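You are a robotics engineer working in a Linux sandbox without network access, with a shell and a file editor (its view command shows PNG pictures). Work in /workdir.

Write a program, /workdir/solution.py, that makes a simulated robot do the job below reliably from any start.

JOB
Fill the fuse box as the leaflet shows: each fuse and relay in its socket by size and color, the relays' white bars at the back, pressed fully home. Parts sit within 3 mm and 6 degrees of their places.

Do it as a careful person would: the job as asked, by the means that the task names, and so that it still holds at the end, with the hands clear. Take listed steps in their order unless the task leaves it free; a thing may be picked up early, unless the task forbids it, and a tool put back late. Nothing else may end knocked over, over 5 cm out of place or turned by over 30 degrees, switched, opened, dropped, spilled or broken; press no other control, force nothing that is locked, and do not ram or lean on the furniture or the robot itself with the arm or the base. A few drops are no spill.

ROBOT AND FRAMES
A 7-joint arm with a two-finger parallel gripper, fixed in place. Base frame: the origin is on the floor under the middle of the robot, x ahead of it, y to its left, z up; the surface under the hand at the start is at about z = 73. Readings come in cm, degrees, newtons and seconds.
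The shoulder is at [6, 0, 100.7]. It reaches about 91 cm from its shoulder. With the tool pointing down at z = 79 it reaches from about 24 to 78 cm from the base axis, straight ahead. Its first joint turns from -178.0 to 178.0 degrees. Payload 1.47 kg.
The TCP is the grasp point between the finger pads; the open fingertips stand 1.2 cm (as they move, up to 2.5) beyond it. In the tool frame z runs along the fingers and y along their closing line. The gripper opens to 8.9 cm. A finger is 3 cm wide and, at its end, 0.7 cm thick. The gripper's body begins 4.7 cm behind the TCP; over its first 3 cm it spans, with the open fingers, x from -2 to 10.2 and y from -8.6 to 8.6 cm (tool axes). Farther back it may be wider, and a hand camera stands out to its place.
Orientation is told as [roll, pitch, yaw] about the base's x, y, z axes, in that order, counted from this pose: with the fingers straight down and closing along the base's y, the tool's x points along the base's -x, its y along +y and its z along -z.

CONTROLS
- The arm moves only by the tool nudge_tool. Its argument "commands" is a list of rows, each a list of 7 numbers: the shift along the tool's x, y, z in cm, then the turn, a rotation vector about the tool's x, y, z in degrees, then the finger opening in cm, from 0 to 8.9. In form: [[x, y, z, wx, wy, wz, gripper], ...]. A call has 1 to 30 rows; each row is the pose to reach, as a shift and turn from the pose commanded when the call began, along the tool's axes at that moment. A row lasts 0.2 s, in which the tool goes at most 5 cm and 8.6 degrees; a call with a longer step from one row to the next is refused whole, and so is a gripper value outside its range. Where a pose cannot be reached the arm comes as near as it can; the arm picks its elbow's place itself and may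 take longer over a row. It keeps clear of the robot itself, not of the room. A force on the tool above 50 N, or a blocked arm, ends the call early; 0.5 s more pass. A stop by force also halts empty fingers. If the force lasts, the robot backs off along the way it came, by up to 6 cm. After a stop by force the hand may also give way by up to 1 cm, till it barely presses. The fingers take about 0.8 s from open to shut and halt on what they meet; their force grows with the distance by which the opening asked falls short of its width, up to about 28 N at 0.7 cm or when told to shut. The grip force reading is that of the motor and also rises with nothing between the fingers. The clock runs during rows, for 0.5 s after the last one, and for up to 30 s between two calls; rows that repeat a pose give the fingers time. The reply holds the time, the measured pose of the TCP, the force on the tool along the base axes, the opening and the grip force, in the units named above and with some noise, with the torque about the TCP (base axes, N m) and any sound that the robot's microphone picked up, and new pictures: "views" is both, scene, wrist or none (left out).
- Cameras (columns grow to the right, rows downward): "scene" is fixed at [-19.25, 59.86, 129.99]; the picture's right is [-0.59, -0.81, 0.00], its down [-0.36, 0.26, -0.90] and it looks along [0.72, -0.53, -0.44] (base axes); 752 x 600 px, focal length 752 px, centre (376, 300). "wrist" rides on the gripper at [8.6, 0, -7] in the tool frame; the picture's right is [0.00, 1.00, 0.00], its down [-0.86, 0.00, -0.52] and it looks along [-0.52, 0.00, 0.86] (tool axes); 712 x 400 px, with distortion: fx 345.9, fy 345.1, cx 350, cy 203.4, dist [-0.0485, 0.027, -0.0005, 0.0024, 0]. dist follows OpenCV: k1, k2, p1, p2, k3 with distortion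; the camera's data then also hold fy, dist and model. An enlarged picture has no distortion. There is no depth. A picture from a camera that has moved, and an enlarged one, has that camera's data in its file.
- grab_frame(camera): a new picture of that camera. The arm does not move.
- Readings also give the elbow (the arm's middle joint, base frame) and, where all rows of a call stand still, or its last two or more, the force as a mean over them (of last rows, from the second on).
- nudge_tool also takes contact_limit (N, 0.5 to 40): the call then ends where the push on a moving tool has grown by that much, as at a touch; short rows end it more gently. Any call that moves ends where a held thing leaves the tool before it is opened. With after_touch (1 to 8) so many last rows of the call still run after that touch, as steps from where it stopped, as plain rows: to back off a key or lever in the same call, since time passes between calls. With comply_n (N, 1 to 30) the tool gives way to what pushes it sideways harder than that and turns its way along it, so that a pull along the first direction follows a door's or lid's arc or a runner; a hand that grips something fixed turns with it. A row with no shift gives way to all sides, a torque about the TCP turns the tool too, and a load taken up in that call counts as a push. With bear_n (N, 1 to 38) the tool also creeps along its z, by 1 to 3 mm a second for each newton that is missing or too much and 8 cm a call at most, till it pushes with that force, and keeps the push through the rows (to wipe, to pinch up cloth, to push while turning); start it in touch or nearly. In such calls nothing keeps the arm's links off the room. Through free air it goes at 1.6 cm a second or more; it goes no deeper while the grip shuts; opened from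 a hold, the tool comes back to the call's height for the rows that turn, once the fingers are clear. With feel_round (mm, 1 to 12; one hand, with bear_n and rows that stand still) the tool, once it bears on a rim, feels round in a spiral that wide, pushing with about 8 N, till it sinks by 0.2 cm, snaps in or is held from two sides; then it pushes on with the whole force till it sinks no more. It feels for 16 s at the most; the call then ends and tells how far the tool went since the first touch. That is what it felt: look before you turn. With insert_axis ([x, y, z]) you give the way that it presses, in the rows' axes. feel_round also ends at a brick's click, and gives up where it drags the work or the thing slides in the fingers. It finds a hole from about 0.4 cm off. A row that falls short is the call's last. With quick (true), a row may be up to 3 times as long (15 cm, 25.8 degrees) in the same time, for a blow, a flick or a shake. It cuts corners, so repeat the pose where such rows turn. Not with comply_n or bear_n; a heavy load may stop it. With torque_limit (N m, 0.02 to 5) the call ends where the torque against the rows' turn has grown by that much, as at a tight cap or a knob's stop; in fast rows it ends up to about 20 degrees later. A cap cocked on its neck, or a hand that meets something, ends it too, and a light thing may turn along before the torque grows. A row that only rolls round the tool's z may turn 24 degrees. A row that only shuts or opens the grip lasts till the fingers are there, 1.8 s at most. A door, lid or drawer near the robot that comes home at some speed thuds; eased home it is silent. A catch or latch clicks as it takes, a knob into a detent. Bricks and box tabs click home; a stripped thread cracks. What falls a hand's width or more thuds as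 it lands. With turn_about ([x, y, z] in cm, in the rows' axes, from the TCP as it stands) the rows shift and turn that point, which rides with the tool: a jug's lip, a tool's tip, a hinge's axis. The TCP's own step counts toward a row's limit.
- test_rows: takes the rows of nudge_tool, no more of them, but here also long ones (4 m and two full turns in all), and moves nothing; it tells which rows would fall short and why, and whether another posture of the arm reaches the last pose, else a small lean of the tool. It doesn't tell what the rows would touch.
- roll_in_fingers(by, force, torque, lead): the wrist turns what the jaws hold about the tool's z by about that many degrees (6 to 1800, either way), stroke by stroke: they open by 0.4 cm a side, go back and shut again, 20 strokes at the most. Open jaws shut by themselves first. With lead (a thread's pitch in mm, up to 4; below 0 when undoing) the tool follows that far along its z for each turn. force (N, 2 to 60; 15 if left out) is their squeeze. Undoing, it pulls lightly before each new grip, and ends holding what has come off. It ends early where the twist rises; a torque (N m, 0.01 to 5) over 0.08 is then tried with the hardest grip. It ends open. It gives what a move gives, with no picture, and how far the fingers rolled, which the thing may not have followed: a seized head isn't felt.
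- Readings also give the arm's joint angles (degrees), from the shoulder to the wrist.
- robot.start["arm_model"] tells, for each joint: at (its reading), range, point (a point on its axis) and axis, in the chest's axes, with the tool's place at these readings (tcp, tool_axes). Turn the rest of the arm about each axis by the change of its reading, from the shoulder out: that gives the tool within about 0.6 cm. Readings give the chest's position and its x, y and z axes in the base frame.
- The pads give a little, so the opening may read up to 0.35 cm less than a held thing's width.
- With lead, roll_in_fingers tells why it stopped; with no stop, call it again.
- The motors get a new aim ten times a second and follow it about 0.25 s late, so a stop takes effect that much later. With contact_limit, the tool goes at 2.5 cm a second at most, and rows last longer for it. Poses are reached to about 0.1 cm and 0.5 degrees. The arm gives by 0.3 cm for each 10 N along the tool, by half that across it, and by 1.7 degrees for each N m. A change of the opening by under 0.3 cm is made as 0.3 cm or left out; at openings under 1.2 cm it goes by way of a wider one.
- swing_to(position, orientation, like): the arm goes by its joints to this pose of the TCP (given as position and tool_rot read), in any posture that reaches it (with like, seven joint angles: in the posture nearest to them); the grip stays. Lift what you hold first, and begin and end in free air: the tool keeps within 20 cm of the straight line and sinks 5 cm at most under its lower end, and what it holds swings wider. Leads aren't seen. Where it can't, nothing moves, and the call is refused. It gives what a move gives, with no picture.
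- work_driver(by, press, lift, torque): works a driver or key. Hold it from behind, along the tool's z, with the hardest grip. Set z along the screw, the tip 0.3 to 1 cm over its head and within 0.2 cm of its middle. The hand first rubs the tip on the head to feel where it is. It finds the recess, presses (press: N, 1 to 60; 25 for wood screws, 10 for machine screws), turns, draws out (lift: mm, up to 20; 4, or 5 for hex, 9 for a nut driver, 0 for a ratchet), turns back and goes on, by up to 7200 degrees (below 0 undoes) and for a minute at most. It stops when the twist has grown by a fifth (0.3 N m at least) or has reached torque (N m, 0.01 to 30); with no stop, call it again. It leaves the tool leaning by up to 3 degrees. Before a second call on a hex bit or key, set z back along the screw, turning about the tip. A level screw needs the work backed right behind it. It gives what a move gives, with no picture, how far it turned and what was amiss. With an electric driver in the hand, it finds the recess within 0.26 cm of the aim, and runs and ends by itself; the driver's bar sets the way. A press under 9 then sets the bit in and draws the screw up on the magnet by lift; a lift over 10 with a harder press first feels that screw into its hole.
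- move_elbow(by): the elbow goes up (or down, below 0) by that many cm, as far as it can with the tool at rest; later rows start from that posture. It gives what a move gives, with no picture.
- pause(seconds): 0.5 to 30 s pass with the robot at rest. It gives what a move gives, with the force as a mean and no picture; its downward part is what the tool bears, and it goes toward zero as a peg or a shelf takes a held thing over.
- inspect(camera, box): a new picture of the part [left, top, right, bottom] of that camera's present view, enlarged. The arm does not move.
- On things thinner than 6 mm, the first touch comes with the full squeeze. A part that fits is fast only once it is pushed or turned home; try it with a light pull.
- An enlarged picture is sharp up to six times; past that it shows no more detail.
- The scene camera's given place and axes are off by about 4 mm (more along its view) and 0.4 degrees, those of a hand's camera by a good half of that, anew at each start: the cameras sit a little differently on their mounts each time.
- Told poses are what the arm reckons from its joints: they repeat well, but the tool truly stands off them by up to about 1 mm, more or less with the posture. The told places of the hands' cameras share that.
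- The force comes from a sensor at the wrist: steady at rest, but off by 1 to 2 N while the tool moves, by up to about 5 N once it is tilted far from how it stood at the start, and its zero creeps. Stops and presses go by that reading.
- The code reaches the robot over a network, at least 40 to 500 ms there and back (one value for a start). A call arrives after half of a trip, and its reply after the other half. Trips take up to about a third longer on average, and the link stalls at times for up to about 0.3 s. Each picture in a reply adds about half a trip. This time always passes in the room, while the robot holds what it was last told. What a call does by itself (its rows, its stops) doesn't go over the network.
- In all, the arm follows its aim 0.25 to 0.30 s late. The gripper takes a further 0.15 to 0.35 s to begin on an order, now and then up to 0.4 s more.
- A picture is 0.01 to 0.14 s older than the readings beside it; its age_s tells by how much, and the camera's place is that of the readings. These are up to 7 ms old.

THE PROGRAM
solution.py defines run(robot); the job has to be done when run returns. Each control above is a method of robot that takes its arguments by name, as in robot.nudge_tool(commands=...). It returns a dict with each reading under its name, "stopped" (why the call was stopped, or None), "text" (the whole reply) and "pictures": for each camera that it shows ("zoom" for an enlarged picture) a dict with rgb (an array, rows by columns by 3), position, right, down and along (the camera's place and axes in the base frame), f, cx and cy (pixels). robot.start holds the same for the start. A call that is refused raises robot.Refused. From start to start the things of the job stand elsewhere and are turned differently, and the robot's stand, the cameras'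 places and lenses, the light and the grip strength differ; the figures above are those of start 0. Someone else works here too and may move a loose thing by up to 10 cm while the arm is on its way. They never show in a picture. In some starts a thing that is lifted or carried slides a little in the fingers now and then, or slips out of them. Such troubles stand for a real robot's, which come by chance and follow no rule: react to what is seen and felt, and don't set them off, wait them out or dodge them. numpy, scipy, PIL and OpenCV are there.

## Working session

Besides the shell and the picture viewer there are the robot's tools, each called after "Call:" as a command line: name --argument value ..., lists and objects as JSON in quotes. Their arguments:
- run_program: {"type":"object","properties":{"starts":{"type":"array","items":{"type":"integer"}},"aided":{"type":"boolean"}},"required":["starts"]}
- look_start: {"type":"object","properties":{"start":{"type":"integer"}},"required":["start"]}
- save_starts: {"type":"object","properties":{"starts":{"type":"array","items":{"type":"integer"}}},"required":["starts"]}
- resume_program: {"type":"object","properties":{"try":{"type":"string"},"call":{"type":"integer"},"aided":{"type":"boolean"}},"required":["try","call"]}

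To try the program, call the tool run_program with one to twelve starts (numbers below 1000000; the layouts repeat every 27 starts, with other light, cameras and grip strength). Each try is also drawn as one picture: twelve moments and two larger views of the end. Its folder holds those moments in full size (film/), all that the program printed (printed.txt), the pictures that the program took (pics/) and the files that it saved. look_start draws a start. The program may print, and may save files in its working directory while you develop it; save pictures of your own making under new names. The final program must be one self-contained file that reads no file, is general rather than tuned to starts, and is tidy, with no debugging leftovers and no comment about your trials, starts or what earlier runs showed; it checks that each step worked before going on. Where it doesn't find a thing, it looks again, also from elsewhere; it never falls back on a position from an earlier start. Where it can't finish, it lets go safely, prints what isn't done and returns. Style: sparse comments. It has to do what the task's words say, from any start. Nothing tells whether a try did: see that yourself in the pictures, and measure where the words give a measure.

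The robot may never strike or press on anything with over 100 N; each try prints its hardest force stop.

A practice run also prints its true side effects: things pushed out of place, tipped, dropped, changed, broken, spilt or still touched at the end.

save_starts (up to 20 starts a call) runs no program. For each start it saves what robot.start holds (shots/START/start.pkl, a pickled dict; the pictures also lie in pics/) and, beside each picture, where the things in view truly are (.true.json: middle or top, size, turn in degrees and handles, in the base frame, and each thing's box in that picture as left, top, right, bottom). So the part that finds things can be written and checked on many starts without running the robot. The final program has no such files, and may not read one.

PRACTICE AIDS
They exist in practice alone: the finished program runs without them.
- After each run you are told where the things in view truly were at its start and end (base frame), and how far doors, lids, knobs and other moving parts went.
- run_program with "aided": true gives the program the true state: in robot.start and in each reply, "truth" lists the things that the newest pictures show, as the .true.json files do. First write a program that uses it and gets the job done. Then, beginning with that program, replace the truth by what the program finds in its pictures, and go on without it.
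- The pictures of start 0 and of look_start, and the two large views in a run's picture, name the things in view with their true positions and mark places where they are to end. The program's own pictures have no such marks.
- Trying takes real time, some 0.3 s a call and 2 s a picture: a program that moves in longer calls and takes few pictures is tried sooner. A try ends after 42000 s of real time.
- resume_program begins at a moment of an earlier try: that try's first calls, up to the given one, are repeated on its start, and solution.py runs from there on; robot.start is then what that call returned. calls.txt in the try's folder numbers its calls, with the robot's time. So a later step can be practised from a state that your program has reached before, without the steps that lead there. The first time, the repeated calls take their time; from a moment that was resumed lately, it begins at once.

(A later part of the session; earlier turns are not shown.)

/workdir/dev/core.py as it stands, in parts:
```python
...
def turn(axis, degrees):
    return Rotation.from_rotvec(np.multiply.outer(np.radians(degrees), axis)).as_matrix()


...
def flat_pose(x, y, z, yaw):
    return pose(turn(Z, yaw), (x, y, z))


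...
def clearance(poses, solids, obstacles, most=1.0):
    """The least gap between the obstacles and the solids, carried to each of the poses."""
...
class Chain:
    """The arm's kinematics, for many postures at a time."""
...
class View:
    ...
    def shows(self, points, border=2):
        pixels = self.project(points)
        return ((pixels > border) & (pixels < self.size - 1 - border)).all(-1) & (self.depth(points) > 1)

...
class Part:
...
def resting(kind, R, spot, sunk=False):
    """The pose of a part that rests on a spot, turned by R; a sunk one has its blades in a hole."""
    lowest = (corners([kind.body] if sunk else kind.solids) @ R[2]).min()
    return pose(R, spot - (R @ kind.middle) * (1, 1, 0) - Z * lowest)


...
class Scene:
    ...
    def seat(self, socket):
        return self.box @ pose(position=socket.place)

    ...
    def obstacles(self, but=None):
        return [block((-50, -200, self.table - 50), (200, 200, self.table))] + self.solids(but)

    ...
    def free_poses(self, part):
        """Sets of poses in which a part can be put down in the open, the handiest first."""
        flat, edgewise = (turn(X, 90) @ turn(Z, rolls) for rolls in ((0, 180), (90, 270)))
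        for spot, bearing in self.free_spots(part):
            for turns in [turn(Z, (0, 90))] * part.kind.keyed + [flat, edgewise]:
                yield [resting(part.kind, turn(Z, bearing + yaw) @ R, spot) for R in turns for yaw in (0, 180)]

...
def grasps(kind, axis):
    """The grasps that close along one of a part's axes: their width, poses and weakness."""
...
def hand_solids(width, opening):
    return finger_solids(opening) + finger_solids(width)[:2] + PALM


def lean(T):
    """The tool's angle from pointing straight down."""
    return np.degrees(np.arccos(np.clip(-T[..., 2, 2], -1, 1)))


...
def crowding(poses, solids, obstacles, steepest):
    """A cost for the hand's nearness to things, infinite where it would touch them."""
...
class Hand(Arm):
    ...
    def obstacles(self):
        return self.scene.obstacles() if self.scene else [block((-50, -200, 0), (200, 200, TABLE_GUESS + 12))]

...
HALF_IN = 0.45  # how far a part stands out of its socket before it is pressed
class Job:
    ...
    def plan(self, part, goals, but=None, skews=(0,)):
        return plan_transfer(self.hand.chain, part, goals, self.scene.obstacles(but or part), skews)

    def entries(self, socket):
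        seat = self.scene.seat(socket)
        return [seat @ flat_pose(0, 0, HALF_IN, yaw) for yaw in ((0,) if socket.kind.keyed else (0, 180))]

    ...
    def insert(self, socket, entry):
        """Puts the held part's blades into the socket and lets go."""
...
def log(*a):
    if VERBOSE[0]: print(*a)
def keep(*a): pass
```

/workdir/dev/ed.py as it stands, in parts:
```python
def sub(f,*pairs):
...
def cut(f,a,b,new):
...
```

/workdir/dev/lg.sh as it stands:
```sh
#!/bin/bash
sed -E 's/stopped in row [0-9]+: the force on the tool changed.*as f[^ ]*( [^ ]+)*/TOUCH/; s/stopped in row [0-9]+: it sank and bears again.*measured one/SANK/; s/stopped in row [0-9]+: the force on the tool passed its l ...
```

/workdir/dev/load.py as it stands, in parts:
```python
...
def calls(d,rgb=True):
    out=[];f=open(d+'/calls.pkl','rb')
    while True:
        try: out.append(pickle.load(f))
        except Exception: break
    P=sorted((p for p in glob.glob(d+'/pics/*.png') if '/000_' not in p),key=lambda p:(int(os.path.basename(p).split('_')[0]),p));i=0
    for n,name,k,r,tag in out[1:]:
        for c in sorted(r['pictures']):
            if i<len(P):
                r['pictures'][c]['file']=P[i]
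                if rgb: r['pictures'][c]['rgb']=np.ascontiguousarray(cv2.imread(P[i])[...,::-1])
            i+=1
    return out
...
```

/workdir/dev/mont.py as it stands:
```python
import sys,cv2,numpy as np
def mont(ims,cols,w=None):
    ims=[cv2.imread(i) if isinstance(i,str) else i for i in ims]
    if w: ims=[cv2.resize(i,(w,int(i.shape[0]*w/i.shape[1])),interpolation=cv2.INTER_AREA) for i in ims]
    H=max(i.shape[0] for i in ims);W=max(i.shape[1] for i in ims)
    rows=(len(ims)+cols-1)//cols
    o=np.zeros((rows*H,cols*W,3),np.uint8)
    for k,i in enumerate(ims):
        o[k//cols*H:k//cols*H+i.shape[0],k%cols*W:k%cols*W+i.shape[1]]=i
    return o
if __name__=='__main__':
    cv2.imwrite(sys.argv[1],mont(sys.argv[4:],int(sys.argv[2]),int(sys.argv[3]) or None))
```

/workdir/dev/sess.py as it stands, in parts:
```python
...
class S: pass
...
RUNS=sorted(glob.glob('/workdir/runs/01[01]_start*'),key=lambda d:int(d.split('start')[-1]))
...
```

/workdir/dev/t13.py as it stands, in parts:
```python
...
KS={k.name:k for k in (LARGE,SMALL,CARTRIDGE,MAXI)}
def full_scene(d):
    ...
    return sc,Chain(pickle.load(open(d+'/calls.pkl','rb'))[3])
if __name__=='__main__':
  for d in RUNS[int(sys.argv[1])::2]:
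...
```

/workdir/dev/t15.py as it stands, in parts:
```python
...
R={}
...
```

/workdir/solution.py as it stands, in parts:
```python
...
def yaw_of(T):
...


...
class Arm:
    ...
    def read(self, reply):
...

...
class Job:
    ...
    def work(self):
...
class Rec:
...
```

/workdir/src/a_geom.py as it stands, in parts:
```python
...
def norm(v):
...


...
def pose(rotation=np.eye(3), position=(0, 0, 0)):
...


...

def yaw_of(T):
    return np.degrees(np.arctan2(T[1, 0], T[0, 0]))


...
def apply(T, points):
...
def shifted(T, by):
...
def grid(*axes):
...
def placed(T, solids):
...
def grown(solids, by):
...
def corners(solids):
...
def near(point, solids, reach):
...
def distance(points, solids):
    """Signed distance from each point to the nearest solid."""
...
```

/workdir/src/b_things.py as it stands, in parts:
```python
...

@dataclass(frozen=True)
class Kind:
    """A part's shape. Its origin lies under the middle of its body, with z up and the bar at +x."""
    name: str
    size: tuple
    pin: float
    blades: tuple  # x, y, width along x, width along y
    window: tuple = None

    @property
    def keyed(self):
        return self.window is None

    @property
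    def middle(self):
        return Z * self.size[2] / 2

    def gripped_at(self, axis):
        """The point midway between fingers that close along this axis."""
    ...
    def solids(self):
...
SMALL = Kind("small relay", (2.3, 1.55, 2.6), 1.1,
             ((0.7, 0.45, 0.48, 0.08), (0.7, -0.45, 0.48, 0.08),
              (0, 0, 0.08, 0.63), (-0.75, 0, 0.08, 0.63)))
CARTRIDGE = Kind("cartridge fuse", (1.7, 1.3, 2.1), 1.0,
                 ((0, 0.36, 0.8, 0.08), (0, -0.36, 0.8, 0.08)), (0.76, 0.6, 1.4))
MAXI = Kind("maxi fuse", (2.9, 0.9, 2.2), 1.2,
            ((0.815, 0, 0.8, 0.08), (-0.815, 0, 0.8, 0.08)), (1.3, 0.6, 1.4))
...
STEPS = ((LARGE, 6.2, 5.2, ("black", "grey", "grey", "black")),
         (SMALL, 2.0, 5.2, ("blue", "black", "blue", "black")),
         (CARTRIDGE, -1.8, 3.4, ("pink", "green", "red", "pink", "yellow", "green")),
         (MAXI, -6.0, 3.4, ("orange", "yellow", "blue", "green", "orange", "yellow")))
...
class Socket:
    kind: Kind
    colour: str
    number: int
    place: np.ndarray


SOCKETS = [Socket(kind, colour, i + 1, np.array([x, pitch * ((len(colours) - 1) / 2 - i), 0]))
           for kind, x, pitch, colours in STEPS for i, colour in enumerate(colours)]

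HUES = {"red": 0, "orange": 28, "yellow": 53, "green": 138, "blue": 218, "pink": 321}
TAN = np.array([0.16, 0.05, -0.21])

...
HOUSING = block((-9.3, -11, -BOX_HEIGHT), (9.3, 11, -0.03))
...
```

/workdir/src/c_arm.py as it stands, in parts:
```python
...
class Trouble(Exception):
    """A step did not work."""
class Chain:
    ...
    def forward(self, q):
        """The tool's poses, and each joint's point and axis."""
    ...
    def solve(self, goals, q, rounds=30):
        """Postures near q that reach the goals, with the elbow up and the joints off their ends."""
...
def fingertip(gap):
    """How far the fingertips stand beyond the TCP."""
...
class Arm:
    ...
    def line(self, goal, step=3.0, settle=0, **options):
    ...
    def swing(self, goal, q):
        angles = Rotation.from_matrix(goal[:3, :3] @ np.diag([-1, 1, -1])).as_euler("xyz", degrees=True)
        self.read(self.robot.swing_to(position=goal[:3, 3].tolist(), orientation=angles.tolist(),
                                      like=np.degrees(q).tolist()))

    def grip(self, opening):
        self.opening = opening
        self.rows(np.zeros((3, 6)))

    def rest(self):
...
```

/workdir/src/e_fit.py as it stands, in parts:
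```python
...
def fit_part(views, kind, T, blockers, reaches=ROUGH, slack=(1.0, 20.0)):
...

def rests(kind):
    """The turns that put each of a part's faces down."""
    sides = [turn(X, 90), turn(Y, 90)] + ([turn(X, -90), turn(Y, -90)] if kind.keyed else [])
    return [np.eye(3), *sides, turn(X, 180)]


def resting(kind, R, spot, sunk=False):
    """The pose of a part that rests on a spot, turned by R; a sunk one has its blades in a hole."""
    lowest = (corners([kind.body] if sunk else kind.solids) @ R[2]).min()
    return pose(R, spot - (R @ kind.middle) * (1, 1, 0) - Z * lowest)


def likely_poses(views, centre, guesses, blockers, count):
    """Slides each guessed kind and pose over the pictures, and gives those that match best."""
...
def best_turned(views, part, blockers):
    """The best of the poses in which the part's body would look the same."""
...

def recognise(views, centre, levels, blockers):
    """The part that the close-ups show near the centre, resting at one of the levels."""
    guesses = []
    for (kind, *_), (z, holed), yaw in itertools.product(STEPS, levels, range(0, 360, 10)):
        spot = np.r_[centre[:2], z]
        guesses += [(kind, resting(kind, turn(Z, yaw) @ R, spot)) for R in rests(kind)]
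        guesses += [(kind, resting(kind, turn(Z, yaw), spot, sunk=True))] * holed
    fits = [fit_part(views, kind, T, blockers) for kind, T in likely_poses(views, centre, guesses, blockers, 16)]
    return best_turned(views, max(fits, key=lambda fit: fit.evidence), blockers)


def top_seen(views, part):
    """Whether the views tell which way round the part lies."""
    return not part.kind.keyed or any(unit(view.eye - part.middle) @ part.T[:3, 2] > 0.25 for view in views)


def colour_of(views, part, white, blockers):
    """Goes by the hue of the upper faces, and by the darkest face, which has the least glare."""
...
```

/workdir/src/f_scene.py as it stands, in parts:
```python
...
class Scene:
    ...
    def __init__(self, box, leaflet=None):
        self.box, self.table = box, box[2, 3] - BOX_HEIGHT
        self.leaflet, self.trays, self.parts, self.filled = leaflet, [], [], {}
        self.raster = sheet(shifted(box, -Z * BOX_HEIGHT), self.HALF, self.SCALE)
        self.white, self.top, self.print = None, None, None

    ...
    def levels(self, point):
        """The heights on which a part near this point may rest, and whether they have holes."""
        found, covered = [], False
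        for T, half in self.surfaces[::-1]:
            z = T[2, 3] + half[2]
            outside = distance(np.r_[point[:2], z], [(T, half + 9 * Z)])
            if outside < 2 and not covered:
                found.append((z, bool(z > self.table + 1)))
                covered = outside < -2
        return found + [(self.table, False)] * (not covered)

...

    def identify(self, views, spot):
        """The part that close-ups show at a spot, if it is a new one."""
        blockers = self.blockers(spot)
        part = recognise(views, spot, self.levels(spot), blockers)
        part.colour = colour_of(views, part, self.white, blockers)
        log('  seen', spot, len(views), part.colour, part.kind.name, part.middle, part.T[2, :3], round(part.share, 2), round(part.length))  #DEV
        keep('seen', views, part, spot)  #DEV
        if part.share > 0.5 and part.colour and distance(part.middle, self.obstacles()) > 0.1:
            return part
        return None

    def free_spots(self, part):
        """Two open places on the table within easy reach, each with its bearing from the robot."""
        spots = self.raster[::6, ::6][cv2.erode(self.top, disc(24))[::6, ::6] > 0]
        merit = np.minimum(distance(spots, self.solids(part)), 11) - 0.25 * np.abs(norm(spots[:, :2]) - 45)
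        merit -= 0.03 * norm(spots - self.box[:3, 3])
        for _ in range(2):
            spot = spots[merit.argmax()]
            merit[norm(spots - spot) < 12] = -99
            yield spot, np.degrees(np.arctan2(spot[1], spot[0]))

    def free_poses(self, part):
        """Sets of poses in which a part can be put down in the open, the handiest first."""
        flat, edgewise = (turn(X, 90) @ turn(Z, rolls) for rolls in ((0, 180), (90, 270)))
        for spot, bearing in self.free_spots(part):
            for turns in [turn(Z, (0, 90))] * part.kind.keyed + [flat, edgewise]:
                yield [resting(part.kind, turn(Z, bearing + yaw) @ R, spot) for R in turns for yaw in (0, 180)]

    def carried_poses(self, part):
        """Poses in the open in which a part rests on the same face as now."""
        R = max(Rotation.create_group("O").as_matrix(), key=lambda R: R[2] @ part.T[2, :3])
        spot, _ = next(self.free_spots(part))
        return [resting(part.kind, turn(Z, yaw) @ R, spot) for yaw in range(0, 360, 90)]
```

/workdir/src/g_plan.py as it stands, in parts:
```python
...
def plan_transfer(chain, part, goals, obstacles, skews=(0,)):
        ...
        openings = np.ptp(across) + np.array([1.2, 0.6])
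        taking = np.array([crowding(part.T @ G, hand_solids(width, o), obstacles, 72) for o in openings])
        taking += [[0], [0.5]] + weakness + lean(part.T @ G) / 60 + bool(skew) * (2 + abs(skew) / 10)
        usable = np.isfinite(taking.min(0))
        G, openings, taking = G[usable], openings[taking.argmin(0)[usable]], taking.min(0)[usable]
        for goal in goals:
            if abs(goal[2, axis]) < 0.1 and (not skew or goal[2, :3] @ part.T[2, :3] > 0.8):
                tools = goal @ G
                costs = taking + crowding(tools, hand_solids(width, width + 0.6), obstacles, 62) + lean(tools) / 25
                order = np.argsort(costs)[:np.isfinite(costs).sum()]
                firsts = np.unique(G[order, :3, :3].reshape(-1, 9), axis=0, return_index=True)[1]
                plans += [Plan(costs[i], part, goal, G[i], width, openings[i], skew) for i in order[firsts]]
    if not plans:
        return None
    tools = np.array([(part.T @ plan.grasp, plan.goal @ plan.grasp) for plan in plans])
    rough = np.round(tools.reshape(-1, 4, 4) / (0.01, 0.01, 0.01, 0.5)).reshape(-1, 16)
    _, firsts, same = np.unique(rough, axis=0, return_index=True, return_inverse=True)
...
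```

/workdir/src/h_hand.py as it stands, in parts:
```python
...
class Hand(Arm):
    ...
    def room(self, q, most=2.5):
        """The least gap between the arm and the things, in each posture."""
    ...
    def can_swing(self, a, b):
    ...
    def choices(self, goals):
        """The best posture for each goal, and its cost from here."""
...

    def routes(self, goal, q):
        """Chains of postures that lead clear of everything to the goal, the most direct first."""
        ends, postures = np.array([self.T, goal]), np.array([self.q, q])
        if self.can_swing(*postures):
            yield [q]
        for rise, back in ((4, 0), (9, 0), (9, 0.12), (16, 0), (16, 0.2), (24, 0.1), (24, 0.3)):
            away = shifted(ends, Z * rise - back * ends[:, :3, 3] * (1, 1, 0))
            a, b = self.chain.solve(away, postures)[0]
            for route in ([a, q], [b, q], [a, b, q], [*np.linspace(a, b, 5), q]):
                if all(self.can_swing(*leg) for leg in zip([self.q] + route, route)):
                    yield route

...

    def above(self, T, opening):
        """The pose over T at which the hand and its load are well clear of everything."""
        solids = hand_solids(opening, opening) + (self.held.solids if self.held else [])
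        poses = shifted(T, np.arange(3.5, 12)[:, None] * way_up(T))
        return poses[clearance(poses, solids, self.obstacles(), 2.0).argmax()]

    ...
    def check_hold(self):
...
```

```bash
cd /workdir/dev && cat > t17.py <<'E'
from t13 import *
sc,chain=full_scene(RUNS[0]);sc.parts=[]
for i,so in enumerate(SOCKETS):
    if so.kind in (CARTRIDGE,MAXI,SMALL):
      o=''
      for axis in (0,1):
        w,G,weak=grasps(so.kind,axis);goal=sc.seat(so)@flat_pose(0,0,HALF_IN,0);T=goal@G
        c=crowding(T,hand_solids(w,w+.6),sc.obstacles(),62);ok=np.isfinite(c)
        sl=np.round(np.degrees(np.arctan2(-T[:,1-axis,2],-T[:,2,2])));up=T[:,2,0]>-1e-6
        o+=f' ax{axis} camup {sl[ok&up].min():.0f}..{sl[ok&up].max():.0f} camdown {sl[ok&~up].min():.0f}..{sl[ok&~up].max():.0f}'
        # lying
        R=turn(X,90) if axis==0 else turn(Y,90);good=np.zeros(len(G),bool)
        for s in (R,R.T):
            P=resting(so.kind,s,np.array([40,20,sc.table]));good|=np.isfinite(crowding(P@G,hand_solids(w,w+.6),sc.obstacles(),72))
        o+=f' both {np.unique(sl[ok&good]).astype(int)}'
      print(so.kind.name[:5],so.number,o)
    sc.filled[so]=Part(so.kind,sc.seat(so))
E
python t17.py; cd ..; python - <<'E'
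import sys;sys.path.insert(0,'dev')
from load import *
for d,a,b in(('013_start0',827,833),('013_start2',1329,1334)):
    for n,name,k,r,t in calls('runs/'+d,False)[a:b]: print(n,name,r.get('position'),r.get('finger_gap'),r.get('stopped'),r.get('heard'),k.get('position') and np.round(k['position']))
E
```

```text
small 1  ax0 camup -60..60 camdown -55..60 both [-30 -25  25  30] ax1 camup -60..60 camdown -60..60 both [-60 -55 -50 -45 -40 -35 -30  25  30  35  40  45  50  55]
small 2  ax0 camup -60..60 camdown -55..60 both [-30 -25  25  30] ax1 camup -60..60 camdown -60..60 both [-60 -55 -50 -45 -40 -35 -30  25  30  35  40  45  50  55]
small 3  ax0 camup -60..60 camdown -60..55 both [-30 -25  25  30] ax1 camup -60..60 camdown -60..60 both [-60 -55 -50 -45 -40 -35 -30  25  30  35  40  45  50  55  60]
small 4  ax0 camup -60..60 camdown -60..45 both [-30 -25  25  30] ax1 camup -60..60 camdown -60..60 both [-60 -55 -50 -45 -40 -35 -30  25  30  35  40  45  50  55  60]
cartr 1  ax0 camup -60..60 camdown -50..60 both [-55 -50 -45 -40 -35 -30 -25  25  30  35  40  45  50  55  60] ax1 camup -60..60 camdown -60..60 both [-60 -55 -50 -45 -40 -35 -30]
cartr 2  ax0 camup -60..60 camdown -50..60 both [-60 -55 -50 -45 -40 -35 -30 -25] ax1 camup -60..60 camdown -60..60 both [-60 -55 -50 -45 -40 -35 -30]
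cartr 3  ax0 camup -60..60 camdown -50..60 both [-50 -45 -40 -35 -30 -25] ax1 camup -60..60 camdown -60..60 both [-60 -55 -50 -45 -40 -35 -30]
cartr 4  ax0 camup -60..60 camdown -60..50 both [-60 -55 -50 -45 -40 -35 -30 -25] ax1 camup -60..60 camdown -60..60 both [-60 -55 -50 -45 -40 -35 -30]
cartr 5  ax0 camup -60..60 camdown -60..40 both [-60 -55 -50 -45 -40 -35 -30 -25] ax1 camup -60..60 camdown -60..55 both [-60 -55 -50 -45 -40 -35 -30]
cartr 6  ax0 camup -60..60 camdown -60..40 both [-60 -55 -50 -45 -40 -35 -30 -25] ax1 camup -60..60 camdown -60..55 both [-60 -55 -50 -45 -40 -35 -30]
maxi  1  ax0 camup -60..60 camdown -50..60 both [-40 -30 -25  25  30  40] ax1 camup -60..60 camdown -60..40 both [-60 -55 -50 -45 -40 -35 -30 -25  20  25  30  35  40  45  50  55  60]
maxi  2  ax0 camup -60..60 camdown -50..60 both [-40 -30 -25] ax1 camup -60..60 camdown -60..40 both [-60 -55 -50 -45 -40 -35 -30 -25  20  25  30  35  40  45  50  55  60]
maxi  3  ax0 camup -60..60 camdown -50..60 both [-40 -30 -25] ax1 camup -60..60 camdown -60..40 both [-60 -55 -50 -45 -40 -35 -30 -25  20  25  30  35  40  45  50  55  60]
maxi  4  ax0 camup -60..60 camdown -60..50 both [-40 -30 -25] ax1 camup -60..60 camdown -60..40 both [-60 -55 -50 -45 -40 -35 -30 -25  20  25  30  35  40  45  50  55  60]
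maxi  5  ax0 camup -60..60 camdown -60..40 both [-40 -30 -25] ax1 camup -60..60 camdown -60..40 both [-60 -55 -50 -45 -40 -35 -30 -25  20  25  30  35  40  45  50  55  60]
maxi  6  ax0 camup -60..60 camdown -60..40 both [-40 -30 -25] ax1 camup -60..60 camdown -60..40 both [-60 -55 -50 -45 -40 -35 -30 -25  20  25  30  35  40  45  50  55  60]
827 swing_to [39.5, 18.34, 79.85] 2.28 None None [40. 18. 80.]
828 pause [39.51, 18.35, 79.88] 2.28 None None None
829 inspect None None None None None
830 nudge_tool [39.46, 18.3, 77.34] 2.24 None None None
831 nudge_tool [39.53, 18.25, 77.64] 0.0 stopped in row 2: the held thing left the tool; the commanded pose is now the measured one None None
832 nudge_tool [39.44, 18.19, 81.11] 0.0 None None None
1329 nudge_tool [45.07, 39.49, 76.24] 2.89 None None None
1330 nudge_tool [45.15, 39.57, 76.26] 1.7 None None None
1331 nudge_tool [45.0, 39.4, 79.68] 1.7 None None None
1332 swing_to [47.11, 36.57, 80.02] 0.0 the held thing left the tool; the commanded pose is now the measured one None [58. -1. 88.]
1333 nudge_tool [46.8, 36.76, 79.85] 0.0 None None None
```

```bash
cd /workdir/dev && cat > t17.py <<'E'
from t13 import *
sc,chain=full_scene(RUNS[0]);sc.parts=[];J=Job.__new__(Job);J.scene=sc;J.hand=S();J.hand.chain=chain
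for i,so in enumerate(SOCKETS):
    if so.kind in (CARTRIDGE,):
        p=Part(so.kind,resting(so.kind,turn(X,90),np.array([40,20,sc.table])));o=''
        for g in sc.free_poses(p):
            for T in g:
                x=J.plan(replace(p,T=T),J.entries(so),p);o+=f'{x.cost:.1f}/{lean(x.goal@x.grasp):.0f} ' if x else '- '
            o+='| '
        print(so.number,o)
    sc.filled[so]=Part(so.kind,sc.seat(so))
E
python t17.py; cd ..; dev/lg.sh 013_start0 130 | grep -v settle| awk '/SOCKET cartridge fuse 4/{p=1} /pick 1912/{p=0} p'; dev/lg.sh 013_start0 130 | grep -E "SOCKET|pick|TROUBLE" | awk '/SOCKET cartridge fuse 6/{p=1} p'
```

```text
1 6.7/25 6.8/25 6.7/25 6.8/25 | 6.3/25 6.3/45 6.3/25 6.3/45 | 6.8/25 6.7/25 6.8/25 6.7/25 | 6.3/45 6.3/25 6.3/45 6.3/25 | 
2 7.1/25 7.2/25 7.1/25 7.2/25 | 6.4/45 6.4/45 6.4/45 6.4/45 | 7.2/25 7.1/25 7.2/25 7.1/25 | 6.4/45 6.4/45 6.4/45 6.4/45 | 
3 6.7/25 6.8/25 6.7/25 6.8/25 | 6.4/45 6.4/45 6.4/45 6.4/45 | 6.8/25 6.7/25 6.8/25 6.7/25 | 6.4/45 6.4/45 6.4/45 6.4/45 | 
4 7.1/25 7.2/25 7.1/25 7.2/25 | 6.4/45 6.4/45 6.4/45 6.4/45 | 7.2/25 7.1/25 7.2/25 7.1/25 | 6.4/45 6.4/45 6.4/45 6.4/45 | 
5 7.1/25 7.2/25 7.1/25 7.2/25 | 6.4/45 6.4/45 6.4/45 6.4/45 | 7.2/25 7.1/25 7.2/25 7.1/25 | 6.4/45 6.4/45 6.4/45 6.4/45 | 
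6 6.7/25 6.8/25 6.7/25 6.8/25 | 6.3/25 6.3/45 6.3/25 6.3/45 | 6.8/25 6.7/25 6.8/25 6.7/25 | 6.3/45 6.2/25 6.3/45 6.2/25 | 
SOCKET cartridge fuse 4 pink call 1846 time (2500, 353)
 pick 1846 pink cartridge fuse [43.43 20.76 73.86] cost 7.9 width 1.3 open 2.5 lean 45 -> 45
 hover [-0.05 0.03 -0.02] 1.2 0.85 7.4
 gap 1.33 [-0.8 -1.2 1. ]
 REFUSED 1855 swing_to
 REFUSED 1857 swing_to
 held [-0.03 0.05 -0.03] [-0.43 1.99 0.52] 0.88 5.0
 box error [-0.03 -0.03 -0.01] 7 0.005
 held [-0.02 0. 0. ] [0.04 0.18 0.17] 0.93 5.0
 over 1873 [ 0.02 -0.03 0.14] [0.04 0.3 0.25] [-1. -1.3 0.5] None 
 down 1874 [-0.03 -0.02 -0.02] [0.04 0.3 0.25] [-0.6 -1.7 0.4] TOUCH 
 felt 1875 [ 0.06 -0.01 -0.54] [ 0.47 2.4 -0.17] [-5.4 -1.5 12.3] None 
 touch [0.07 0.04 0.45] [-0.2 -1.3 1.3]
 press 1886 [ 0.11 0.04 -0.04] [-4.2 -1.4 29.4] snap None
SOCKET cartridge fuse 5 yellow call 1888 time (2567, 355)
 pick 1888 yellow cartridge fuse [39.48 4.92 73.64] cost 3.0 width 1.7 open 2.9 lean 1 -> 0
 hover [ 0.01 -0.04 -0.01] 0.8 0.95 10.3
 gap 1.67 [-0.8 -1.2 1. ]
 held [-0.08 -0. 0.03] [-0.63 0.23 0.46] 0.9 7.8
 seen [39.32 20.33 73.52] 3 yellow cartridge fuse [39.38 20.31 73.64] [-0.01 1. -0. ] 0.91 34
SOCKET cartridge fuse 6 green call 2199 time (2979, 410)
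 pick 2313 green cartridge fuse [28.23 26.22 73.61] cost 7.8 width 1.7 open 2.9 lean 61 -> 30
SOCKET maxi fuse 1 orange call 2346 time (3172, 434)
 pick 2346 orange maxi fuse [ 52.92 -25.67 75.9 ] cost 1.5 width 0.9 open 2.1 lean 1 -> 0
SOCKET maxi fuse 2 yellow call 2373 time (3209, 437)
 pick 2373 yellow maxi fuse [ 58.49 -22.72 75.89] cost 1.5 width 0.9 open 2.1 lean 1 -> 0
SOCKET maxi fuse 3 blue call 2403 time (3258, 439)
 pick 2403 blue maxi fuse [52.93 25.6 75.9 ] cost 1.5 width 0.9 open 2.1 lean 0 -> 0
SOCKET maxi fuse 4 green call 2433 time (3296, 441)
 pick 2433 green maxi fuse [ 58.45 -28.47 75.87] cost 1.5 width 0.9 open 2.1 lean 0 -> 0
SOCKET maxi fuse 5 orange call 2460 time (3345, 442)
TROUBLE 2460 the fingers find no room round the part
TROUBLE 2557 the fingers find no room round the part
SOCKET maxi fuse 6 yellow call 2557 time (3461, 463)
 pick 2654 yellow maxi fuse [ 52.77 -14.72 73.75] cost 3.6 width 2.9 open 4.1 lean 12 -> 0
 pick 2681 yellow maxi fuse [31.69 32.27 73.41] cost 8.3 width 2.9 open 4.1 lean 61 -> 30
```

```bash
cd /workdir/dev && cat > t17.py <<'E'
from t13 import *
sc,chain=full_scene(RUNS[0]);allp=sc.parts;sc.parts=[];J=Job.__new__(Job);J.scene=sc;J.hand=S();J.hand.chain=chain
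def keeps(d):
    f=open(d+'/keep.pkl','rb');o=[]
    while True:
        try:o.append(pickle.load(f))
        except EOFError: return o
K=[k for k in keeps('/workdir/runs/013_start0') if k[0]=='seen' and k[6]=='yellow' and k[2][0]=='c']
print(sc.box[:3,3],sc.table)
for yaw in (0,.52):
  sc.box=flat_pose(59.5,-.02,77.23,yaw);sc.table=73.;sc.filled={}
  for so in SOCKETS[:12]: sc.filled[so]=Part(so.kind,sc.seat(so))
  so=SOCKETS[12]
  for k in K[-6:]:
    p=Part(CARTRIDGE,k[3]);x=J.plan(p,J.entries(so));print(p.middle,p.T[:3,2],p.T[:3,1],x and x.cost)
  o=''
  for g in sc.free_poses(p):
    for T in g:
        x=J.plan(replace(p,T=T),J.entries(so),p);o+=f'{x.cost:.1f}/{lean(x.goal@x.grasp):.0f} ' if x else '- '
  print(o)
E
python t17.py
```

```text
[59.49 -0.03 77.24] 73.00956085318735
[39.41 20.35 73.61] [-0.45  0.89 -0.02] [ 0.   -0.02 -1.  ] 7.4485390877081485
[39.38 20.3  73.63] [-0.46  0.89 -0.02] [-0.    0.02  1.  ] 7.43492121619268
[39.39 20.32 73.64] [-0.44  0.9  -0.02] [-0.    0.02  1.  ] 7.4244094941676915
[39.42 20.37 73.63] [-0.45  0.89 -0.  ] [-0.  0.  1.] 7.282956834647334
[39.39 20.36 73.64] [-0.44  0.9  -0.02] [ 0.   -0.02 -1.  ] 7.416049319208966
[39.39 20.32 73.64] [-0.45  0.89 -0.02] [-0.01  0.02  1.  ] 7.456500737688299
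7.1/25 7.2/25 7.1/25 7.2/25 6.4/45 6.4/45 6.4/45 6.4/45 7.2/25 7.1/25 7.2/25 7.1/25 6.4/45 6.4/45 6.4/45 6.4/45 
[39.41 20.35 73.61] [-0.45  0.89 -0.02] [ 0.   -0.02 -1.  ] 7.448539919415729
[39.38 20.3  73.63] [-0.46  0.89 -0.02] [-0.    0.02  1.  ] 7.43492204790026
[39.39 20.32 73.64] [-0.44  0.9  -0.02] [-0.    0.02  1.  ] 7.424410325875272
[39.42 20.37 73.63] [-0.45  0.89 -0.  ] [-0.  0.  1.] 7.2829559430150725
[39.39 20.36 73.64] [-0.44  0.9  -0.02] [ 0.   -0.02 -1.  ] 7.416050150916546
[39.39 20.32 73.64] [-0.45  0.89 -0.02] [-0.01  0.02  1.  ] 7.456501569395879
7.1/25 7.2/25 7.1/25 7.2/25 6.4/45 6.4/45 6.4/45 6.4/45 7.2/25 7.1/25 7.2/25 7.1/25 6.4/45 6.4/45 6.4/45 6.4/45 
```

```bash
cd /workdir && diff runs/013_start0/solution.py solution.py | head -5; diff <(cat src/*.py) dev/core.py | head; cd dev; cat >> t17.py <<'E'
C=calls('/workdir/runs/013_start0',False);J.hand.chain=Chain(C[0][3]);x=J.plan(p,J.entries(so));print(x and x.cost)
sc.parts=[q for q in allp if q.kind is MAXI];x=J.plan(p,J.entries(so));print(x and x.cost)
A=keeps('/workdir/runs/013_start0')
print([(k[6],k[2][:4],k[3][:3,3].round().tolist(),round(k[4],2)) for k in A if k[0]=='seen' and 1990<k[1][0][0]<2098])
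E
python t17.py | tail -3
```

```text
1513a1514,1518
> 
> VERBOSE=[0]
> def log(*a):
>     if VERBOSE[0]: print(*a)
> def keep(*a): pass
7.456501569395879
7.456501569395879
[('green', 'cart', [44.0, 34.0, 75.0], np.float64(0.93)), ('blue', 'maxi', [53.0, 26.0, 75.0], np.float64(0.96)), ('green', 'cart', [28.0, 25.0, 74.0], np.float64(0.9)), ('yellow', 'cart', [39.0, 21.0, 74.0], np.float64(0.89)), ('yellow', 'maxi', [52.0, -14.0, 74.0], np.float64(0.93)), ('yellow', 'maxi', [58.0, -23.0, 75.0], np.float64(0.95)), ('orange', 'maxi', [53.0, -26.0, 75.0], np.float64(0.9)), ('green', 'maxi', [58.0, -28.0, 75.0], np.float64(0.94)), ('orange', 'maxi', [49.0, -32.0, 73.0], np.float64(0.89)), ('blue', 'smal', [45.0, -29.0, 74.0], np.float64(0.91)), ('pink', 'cart', [78.0, -25.0, 74.0], np.float64(0.82))]
```

```bash
cd /workdir/dev && cat > replay.py <<'E'
from load import *
import types
class Stop(BaseException): pass
class Fake:
    class Refused(Exception): pass
    def __init__(s,d,N): s.C=calls(d,False);s.start=s.C[0][3];s.i=0;s.N=N
    def __getattr__(s,name):
        def call(**k):
            s.i+=1
            if s.i>s.N or s.i>=len(s.C): raise Stop
            n,nm,kk,r,t=s.C[s.i];assert nm==name,(n,nm,name)
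            if 'refused' in r: raise s.Refused(r['refused'])
            r=dict(r);r['pictures']={c:dict(p,rgb=np.ascontiguousarray(cv2.imread(p['file'])[...,::-1])) for c,p in r['pictures'].items()}
            return r
        return call
def replay(run,N):
    d='/workdir/runs/'+run;os.makedirs('/tmp/rp',exist_ok=True);os.chdir('/tmp/rp')
    m=types.ModuleType('core');sys.modules['core']=m;exec(open(d+'/solution.py').read(),m.__dict__)
    job=m.Job(m.Rec(Fake(d,N)))
    try: job.work()
    except Stop: pass
    return m,job
if __name__=='__main__':
    m,job=replay(sys.argv[1],int(sys.argv[2]))
    sc=job.scene;so=m.SOCKETS[12]
    pickle.dump((sc.box,sc.leaflet,sc.trays,sc.top,[(p.kind.name,p.T,p.colour) for p in sc.parts],[(m.SOCKETS.index(s),p.T) for s,p in sc.filled.items()]),open('/tmp/rp/sc.pkl','wb'))
E
time python replay.py 013_start0 1912
```

```text
blue small relay: no clear way leads there
blue small relay: no clear way leads there
blue small relay: the part slipped out of the fingers
pink cartridge fuse: the part is no longer where it was
pink cartridge fuse: no clear way leads there
green cartridge fuse: no clear way leads there
green cartridge fuse: no clear way leads there
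real	5m14.239s
user	5m42.800s
sys	0m10.626s
```

```bash
cd /workdir/dev; cat > t17.py <<'E'
from t13 import *
sc,chain=full_scene(RUNS[0]);J=Job.__new__(Job);J.scene=sc;J.hand=S();J.hand.chain=chain
print(sc.leaflet[:3,3],[(T[:3,3],yaw_of(T)) for T in sc.trays])
sc.box,sc.leaflet,sc.trays,sc.top,P,F=pickle.load(open('/tmp/rp/sc.pkl','rb'))
sc.parts=[Part(KS[k],T,1,1,c) for k,T,c in P];sc.filled={SOCKETS[i]:Part(SOCKETS[i].kind,T) for i,T in F}
print(sc.leaflet[:3,3],[(T[:3,3],yaw_of(T)) for T in sc.trays])
for p in sc.parts: print(p.colour,p.kind.name,p.middle)
for s,p in sc.filled.items(): print(s.kind.name,s.number,p.T[:3,3]-sc.seat(s)[:3,3],p.T[2,:3])
so=SOCKETS[12];p=[p for p in sc.parts if p.colour=='yellow' and p.kind is CARTRIDGE][0]
x=J.plan(p,J.entries(so));print(x and x.cost)
E
python t17.py
```

```text
[78.26  9.23 73.01] [(array([ 58.47, -28.53,  74.81]), np.float64(0.17274060392055987)), (array([58.26, 28.47, 74.81]), np.float64(0.17274060392055987))]
[78.06  9.15 73.  ] [(array([58.36, 28.4 , 74.8 ]), np.float64(0.5201221106558094)), (array([ 58.42, -28.55,  74.8 ]), np.float64(0.5201221106558094))]
green cartridge fuse [28.25 26.28 73.62]
green cartridge fuse [44.34 34.34 74.04]
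blue maxi fuse [52.93 25.6  75.93]
yellow maxi fuse [ 52.69 -14.75  73.76]
orange maxi fuse [ 52.9  -25.66  75.88]
yellow maxi fuse [ 58.47 -22.71  75.87]
green maxi fuse [ 58.45 -28.48  75.89]
orange maxi fuse [ 48.93 -31.33  73.46]
blue small relay [ 46.5  -28.21  73.78]
pink cartridge fuse [ 79.13 -25.05  73.66]
yellow cartridge fuse [39.38 20.31 73.64]
large relay 1 [ 0.04 -0.07  0.  ] [0. 0. 1.]
large relay 2 [ 0.05 -0.1   0.  ] [0. 0. 1.]
large relay 3 [-0.01 -0.07  0.  ] [0. 0. 1.]
large relay 4 [-0.05 -0.06  0.  ] [0. 0. 1.]
small relay 2 [ 0.02 -0.03  0.  ] [0. 0. 1.]
small relay 3 [-0.04  0.03  0.  ] [0. 0. 1.]
small relay 4 [-0.08  0.02  0.  ] [0. 0. 1.]
cartridge fuse 3 [0.   0.04 0.  ] [0. 0. 1.]
cartridge fuse 4 [-0.03 -0.03  0.  ] [0. 0. 1.]
None
```

```bash
cd /workdir/dev && cat >> t17.py <<'E'
P=sc.parts;F=sc.filled
sc.parts=[p];x=J.plan(p,J.entries(so));print('noparts',x and x.cost);sc.parts=P
for s in F:
    sc.filled={k:v for k,v in F.items() if k is not s};x=J.plan(p,J.entries(so));print(s.kind.name,s.number,x and x.cost)
sc.filled=F
w,G,weak=grasps(CARTRIDGE,0)
a=clearance(p.T@G,hand_solids(w,w+.6),sc.obstacles(p))
for g in J.entries(so):
    b=clearance(g@G,hand_solids(w,w+.6),sc.obstacles(p));m=np.minimum(a,b);m[(lean(g@G)>62)|(lean(p.T@G)>72)]=-1
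    for i in np.argsort(-m)[:5]: print(a[i].round(2),b[i].round(2),weak[i].round(2),lean(p.T@G[i]).round(),lean(g@G[i]).round())
E
python t17.py | tail -21
```

```text
None
noparts None
large relay 1 None
large relay 2 None
large relay 3 None
large relay 4 None
small relay 2 None
small relay 3 None
small relay 4 7.004291548003797
cartridge fuse 3 None
cartridge fuse 4 None
0.04 -0.03 2.79 30.0 60.0
-0.03 -0.03 2.27 35.0 55.0
0.1 -0.03 2.98 30.0 60.0
0.06 -0.03 3.35 45.0 45.0
0.27 -0.03 3.38 45.0 45.0
0.36 0.07 3.41 55.0 35.0
0.4 0.07 3.73 55.0 35.0
0.16 0.07 2.49 55.0 35.0
0.12 0.07 2.36 55.0 35.0
0.24 0.07 2.79 55.0 35.0
```

```bash
cd /workdir/dev && grep -n -B2 -A8 "'cal'" collect.py | head -40; python t15.py; for d in ../runs/01[01]_start*; do python -c "
import pickle,numpy as np,sys
b,l=pickle.load(open('$d/cal.pkl','rb'));print('$d'[-8:],b[:3,3].round(2),np.degrees(np.arctan2(b[1,0],b[0,0])).round(2),l.round(2))"; done
```

```text
22-    for y in (-12, 12):
23-        go(aim(B(-8, y, 34), B(26, 0, 8))); arm.picture(); arm.close_up(B(26, 0, 8), 17)
24:    robot.tag = 'cal'
25-    for eye, at, rolls in (((-3, 0, 30), (0, 0, 0), (180,)), ((5, 0, 17), (-3, 0, 0), (180,)), ((-2, 15, 13), (-2, -1, 0), None), ((-2, -15, 13), (-2, 1, 0), None), ((-12, 0, 16), (1, 0, 0), (0,))):
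26-        G = aim(B(*eye), B(*at), rolls or (90, -90))
27-        if rolls is None: G = G[[G[:, 2, 2].argmin()]]
28-        go(G); arm.picture(); arm.close_up(B(*at), 6)
29-    for x, dx, sg in ((-22, 0, 1), (-6, 0, -1), (6, 7, 1)):
30-        for y in np.array([-39, -15, 15, 39]) * sg:
31-            if not go(aim(B(x, y, 27), B(x + dx, y, -4.2))): continue
32-            robot.tag = 'survey'; v = arm.picture()
black 46 [212.15   0.02   0.03   0.17   0.1    0.28] [268.89   0.06   0.22   0.37   0.37   0.48]
orange 14 [25.62  0.59  0.86  0.57  0.2   0.65] [29.51  0.89  0.98  0.7   0.34  0.78]
yellow 21 [52.12  0.58  0.88  0.57  0.09  0.7 ] [54.6   1.04  1.1   0.77  0.3   0.87]
grey 22 [205.92   0.06   0.06   0.63   0.59   0.79] [217.86   0.1    0.11   0.86   0.84   0.99]
green 22 [134.76   0.36   0.54   0.4    0.27   0.5 ] [141.07   0.6    0.66   0.57   0.39   0.69]
blue 26 [215.55   0.5    0.58   0.52   0.26   0.58] [220.55   0.86   0.9    0.68   0.42   0.82]
pink 23 [316.91   0.27   0.32   0.67   0.54   0.77] [324.11   0.37   0.43   0.95   0.79   1.15]
red 10 [-0.99  0.59  0.69  0.44  0.19  0.54] [1.41 0.79 0.81 0.59 0.36 0.69]
0_start1 [6.448e+01 3.000e-02 7.726e+01] 0.07 [ 0.07 -0.28 -0.49 -0.11  0.04 -0.12]
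_start18 [69.47 -0.13 77.2 ] -0.12 [ 0.26 -0.12 -0.09  0.19 -0.26  0.12]
1_start0 [ 5.949e+01 -3.000e-02  7.724e+01] 0.17 [-0.02 -0.06  0.27  0.07  0.12 -0.14]
_start11 [64.46 -0.   77.23] 0.11 [ 0.12 -0.15  0.06 -0.15 -0.06 -0.16]
_start14 [69.5  -9.94 77.2 ] 0.2 [ 0.11 -0.02  0.24  0.11  0.24 -0.18]
_start16 [64.47 10.   77.23] -0.04 [ 0.06 -0.3   0.16 -0.04 -0.19 -0.  ]
_start19 [ 5.953e+01 -1.000e-02  7.725e+01] 0.02 [-0.   -0.11 -0.49 -0.09  0.13  0.1 ]
1_start2 [ 5.948e+01 -4.000e-02  7.728e+01] 0.14 [-0.07 -0.1  -0.55  0.08 -0.06 -0.24]
_start26 [59.5  -5.03 77.19] -0.09 [ 0.17 -0.33  0.4  -0.09 -0.02  0.05]
1_start3 [64.46 -5.09 77.25] 0.03 [ 0.4  -0.16 -0.17  0.05 -0.15 -0.04]
1_start4 [5.951e+01 1.000e-02 7.725e+01] -0.01 [ 0.03  0.1  -0.   -0.02  0.03 -0.09]
1_start5 [64.5  -5.04 77.22] 0.13 [ 0.08 -0.04 -0.4   0.03 -0.18 -0.2 ]
1_start6 [59.48  4.99 77.14] 0.15 [ 0.08 -0.12 -0.5  -0.07 -0.02 -0.04]
1_start7 [ 6.449e+01 -2.000e-02  7.727e+01] -0.2 [ 0.16 -0.02 -0.29  0.2  -0.35 -0.03]
```

```bash
cd /workdir/dev && cp -r ../src /workdir/dev/src_v1 && cat > /tmp/e1.py <<'E'
import sys;sys.path.insert(0,'/workdir/dev')
from ed import *
# ---- fitting
cut('e_fit.py','def rests(kind):','def resting(','''def rests(kind, leaning=False):
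    """The turns that put one of a part's faces down or, for a leaning part, any side of it."""
    if leaning:
        sides = [turn(Y, tilt) @ turn(Z, roll) for tilt in range(18, 180, 18)
                 for roll in np.arange(0, 179, 180 / round(10 * np.sin(np.radians(tilt))))]
    else:
        sides = [np.eye(3), turn(X, 90), turn(Y, 90), turn(X, 180)] + [turn(X, -90), turn(Y, -90)] * kind.keyed
    return (turn(Z, np.arange(0, 360, 15 if leaning else 10))[:, None] @ sides).reshape(-1, 3, 3)


''')
cut('e_fit.py','def recognise(','def top_seen(','''def recognise(views, centre, kinds, levels, blockers, leaning=False):
    """The part that the views show near the centre, resting at one of the levels."""
    guesses = []
    for kind, (z, holed) in itertools.product(kinds, levels):
        for R in rests(kind, leaning):
            for sunk in range(1 + (holed and R[2, 2] > 0.8)):
                guesses.append((kind, resting(kind, R, np.r_[centre[:2], z], sunk)))
    likely = likely_poses(views, centre, guesses, blockers, 48 if leaning else 16)
    return max((fit_part(views, kind, T, blockers) for kind, T in likely), key=lambda fit: fit.evidence)


''')
# ---- scene
sub('f_scene.py','self.white, self.top, self.print = None, None, None','self.white = self.top = None',
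'''    @property
    def surfaces(self):''','''    def missing(self):
        """The sockets for which no part is known."""
        sockets = [socket for socket in SOCKETS if socket not in self.filled]
        for part in self.parts:
            taken = next((socket for socket in sockets if socket.takes(part)), None)
            sockets = [socket for socket in sockets if socket is not taken]
        return sockets

    def missing_kinds(self):
        return list(dict.fromkeys(socket.kind for socket in self.missing()))

    def on_box(self, part):
        return distance(part.middle, grown(placed(self.box, [HOUSING]), 9 * Z)) < 0

    @property
    def surfaces(self):''',
'''        found, covered = [], False
''','''        tops = {part.kind.size[2] for part in self.filled.values() if norm((part.middle - point)[:2]) < 3}
        found, covered = [(self.box[2, 3] + top, False) for top in tops], False
''')
cut('f_scene.py','    def identify(','    def free_poses(','''    def box_spots(self, views):
        """The places on the box where a missing part most likely lies, since a dark one hardly shows."""
        fits, spots = [], []
        for spot in apply(self.box, grid(np.linspace(-8, 8, 6), np.linspace(-9.6, 9.6, 7), [1])):
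            fits.append(recognise(views, spot, self.missing_kinds(), self.levels(spot), self.blockers(spot)))
        for fit in sorted(fits, key=lambda fit: -fit.evidence):
            if self.has_room(fit) and all(norm(fit.middle - spot) > 1.5 for spot in spots):
                log('  box spot', fit.middle, round(fit.share, 2), round(fit.length))  #DEV
                spots.append(fit.middle)
        return spots[:3]

    def has_room(self, part):
        return clearance(part.T[None], [part.kind.body], self.obstacles())[0] > -0.45

    def identify(self, views, spot, thorough):
        """The part that close-ups show at a spot, if it is a new one."""
        blockers, levels = self.blockers(spot), self.levels(spot)
        fits = [recognise(views, spot, [kind for kind, *_ in STEPS], levels, blockers)]
        if thorough and fits[0].share < 0.78 and self.missing():
            fits.append(recognise(views, spot, self.missing_kinds(), levels, blockers, leaning=True))
        part = best_turned(views, max(fits, key=lambda fit: fit.evidence), blockers)
        part.colour = colour_of(views, part, self.white, blockers)
        log('  seen', spot, len(views), part.colour, part.kind.name, part.middle, part.T[2, :3], round(part.share, 2), round(part.length), *(['lean %.2f %.2f' % (fits[0].share, fits[1].share)] if len(fits) > 1 else []))  #DEV
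        keep('seen', views, part, spot)  #DEV
        return part if part.share > 0.55 and part.colour and self.has_room(part) else None

    def free_spots(self, part):
        """Two open places on the table within easy reach, each with its bearing from the robot."""
        spots = self.raster[::6, ::6].reshape(-1, 3)
        inland = ndimage.distance_transform_edt(self.top)[::6, ::6].ravel() / self.SCALE
        merit = np.minimum(distance(spots, self.solids(part)), 10) + np.interp(inland, (0, 7, 14), (-50, 0, 3))
        merit -= 0.25 * np.abs(norm(spots[:, :2]) - 46) + 0.03 * norm(spots - self.box[:3, 3])
        for _ in range(2):
            spot = spots[merit.argmax()]
            merit[norm(spots - spot) < 12] = -99
            yield spot, bearing(spot)

''')
sub('f_scene.py','for spot, bearing in self.free_spots(part):','for spot in self.free_spots(part):','turn(Z, bearing + yaw)','turn(Z, bearing(spot) + yaw)',
 'spot, _ = next(self.free_spots(part))','spot = next(self.free_spots(part))','yield spot, bearing(spot)','yield spot',', each with its bearing from the robot','')
sub('a_geom.py','''def yaw_of(T):
    return np.degrees(np.arctan2(T[1, 0], T[0, 0]))
''','''def bearing(v):
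    return np.degrees(np.arctan2(v[1], v[0]))


def yaw_of(T):
    return bearing(T[:, 0])
''')
sub('b_things.py','''    place: np.ndarray
''','''    place: np.ndarray

    def __str__(self):
        return f"{self.kind.name} {self.number} ({self.colour})"

    def takes(self, part):
        return (part.kind, part.colour) == (self.kind, self.colour)
''')
# ---- planning
sub('g_plan.py','hand_solids(width, width + 0.6), obstacles, 62)','hand_solids(width, width + RELEASE), obstacles, 62)',
'@dataclass\nclass Plan:','RELEASE = 0.55  # how far the fingers open to let go\n\n\n@dataclass\nclass Plan:')
open('/workdir/src/g_plan.py','a').write('''def plan_drag(chain, part, obstacles):
    """A pose for the shut fingertips on a hemmed-in part, and the slide that gives it most room."""
    heights = corners(part.solids)[:, 2]
    walls = [s for s in near(part.middle, obstacles, 15) if corners([s])[:, 2].max() > heights.min() + 0.3]
    lengths = np.arange(1, 7, 0.5)
    slides = (turn(Z, np.arange(0, 360, 15)) @ X)[:, None] * lengths[:, None]
    gaps = clearance(shifted(part.T, slides.reshape(-1, 3)), part.kind.solids, walls, 2.5).reshape(-1, len(lengths))
    merit = gaps + 6 * np.minimum(np.minimum.accumulate(gaps, 1), 0) - 0.15 * lengths
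    top = np.r_[part.middle[:2], corners(part.solids[:1])[:, 2].max() + fingertip(0)]
    tools = np.array([pose(turn(Z, yaw) @ turn(Y, 180), top) @ pose(position=aside * X)
                      for yaw in range(0, 360, 15) for aside in (0, -1, 1)])
    strain = chain.postures(tools)[1].min(1) + 0.5 * norm(tools[:, :3, 3] - top)
    for slide in slides.reshape(-1, 3)[np.argsort(-merit.ravel())[:60]]:
        costs = strain + sum(crowding(shifted(tools, by), hand_solids(0, 0), obstacles, 90)
                             for by in np.linspace(0, slide, 5))
        if np.isfinite(costs.min()):
            return tools[costs.argmin()], slide
    raise Trouble("the fingers find no room at the part")


''')
# ---- hand
cut('h_hand.py','    def routes(','    def above(','''    def route(self, goal, q):
        """A chain of postures that leads clear of everything to the goal."""
        ends, postures = np.array([self.T, goal]), np.array([self.q, q])
        if self.can_swing(*postures):
            return [q]
        for rise, back in ((4, 0), (9, 0), (9, 0.12), (16, 0), (16, 0.2), (24, 0.1), (24, 0.3)):
            away = shifted(ends, Z * rise - back * ends[:, :3, 3] * (1, 1, 0))
            a, b = self.chain.solve(away, postures)[0]
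            for route in ([a, q], [b, q], [a, b, q], [*np.linspace(a, b, 5), q]):
                if all(self.can_swing(*leg) for leg in zip([self.q] + route, route)):
                    return route
        raise Trouble("no clear way leads there")

    def advance(self, q, goal=None, halvings=3):
        """Swings to a posture. A swing that is refused is halved, and in the end taken as a line."""
        goal = self.chain.forward(q[None])[0][0] if goal is None else goal
        if not (self.can_swing(self.q, q) and self.swing(goal, q)):
            if halvings and np.abs(q - self.q).max() > 0.3:
                self.advance((self.q + q) / 2, None, halvings - 1)
                self.advance(q, goal, halvings - 1)
            else:
                log('   by line')  #DEV
                self.line(goal)
        if np.abs(self.q - q).max() > .35: log('   posture differs', np.degrees(q).round(), np.degrees(self.q).round())  #DEV
        self.check_hold()
        if self.stopped:
            raise Trouble(f"the arm was stopped: {self.stopped}")

    def travel(self, goal, q=None):
        if q is None:
            (q,), (cost,) = self.choices(goal[None])
            if not np.isfinite(cost):
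                raise Trouble("a place is out of reach")
        for via in self.route(goal, q)[:-1]:
            self.advance(via)
        self.advance(q, goal)
        self.rest()

''')
sub('c_arm.py','''        self.read(self.robot.swing_to(position=goal[:3, 3].tolist(), orientation=angles.tolist(),
                                      like=np.degrees(q).tolist()))
''','''        try:
            self.read(self.robot.swing_to(position=goal[:3, 3].tolist(), orientation=angles.tolist(),
                                          like=np.degrees(q).tolist()))
        except self.robot.Refused:
            return False
        return True
''')
E
python /tmp/e1.py && grep -n "stopped" ../runs/013_start0/calls.txt | head -3; python - <<'E'
import sys;sys.path.insert(0,'/workdir/dev')
from load import *
import re,collections
c=collections.Counter()
for d in('013_start0','013_start2'):
    for n,name,k,r,t in calls('/workdir/runs/'+d,False):
        c[(name,re.sub(r'[-\d.]+','#',str(r.get('stopped')))[:150],str(r.get('heard')))]+=1
for k,v in c.most_common(): print(v,k)
E
```

```text
1607 ('swing_to', 'None', 'None')
1195 ('inspect', 'None', 'None')
1155 ('pause', 'None', 'None')
842 ('nudge_tool', 'None', 'None')
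330 ('grab_frame', 'None', 'None')
69 ('nudge_tool', "stopped in row #: the force on the tool changed by as much as was asked; the commanded pose now lies on the row's line, as far along as the tool got", 'None')
23 ('nudge_tool', 'None', 'snap')
19 ('nudge_tool', 'stopped in row #: it sank and bears again, or is held from two sides; the commanded pose is now the measured one', 'None')
8 ('nudge_tool', 'stopped in row #: the force on the tool passed its limit at # N (the readings are from after the stop); the commanded pose is now the measured one', 'snap')
6 ('nudge_tool', 'None', 'thud')
2 ('start', 'None', 'None')
2 ('nudge_tool', 'None', 'thud, thud, thud, thud')
1 ('nudge_tool', 'stopped in row #: the held thing left the tool; the commanded pose is now the measured one', 'None')
1 ('nudge_tool', 'stopped in row #: it sank and bears again, or is held from two sides; the commanded pose is now the measured one', 'snap')
1 ('nudge_tool', 'None', 'thud, thud')
1 ('swing_to', 'the held thing left the tool; the commanded pose is now the measured one', 'None')
```

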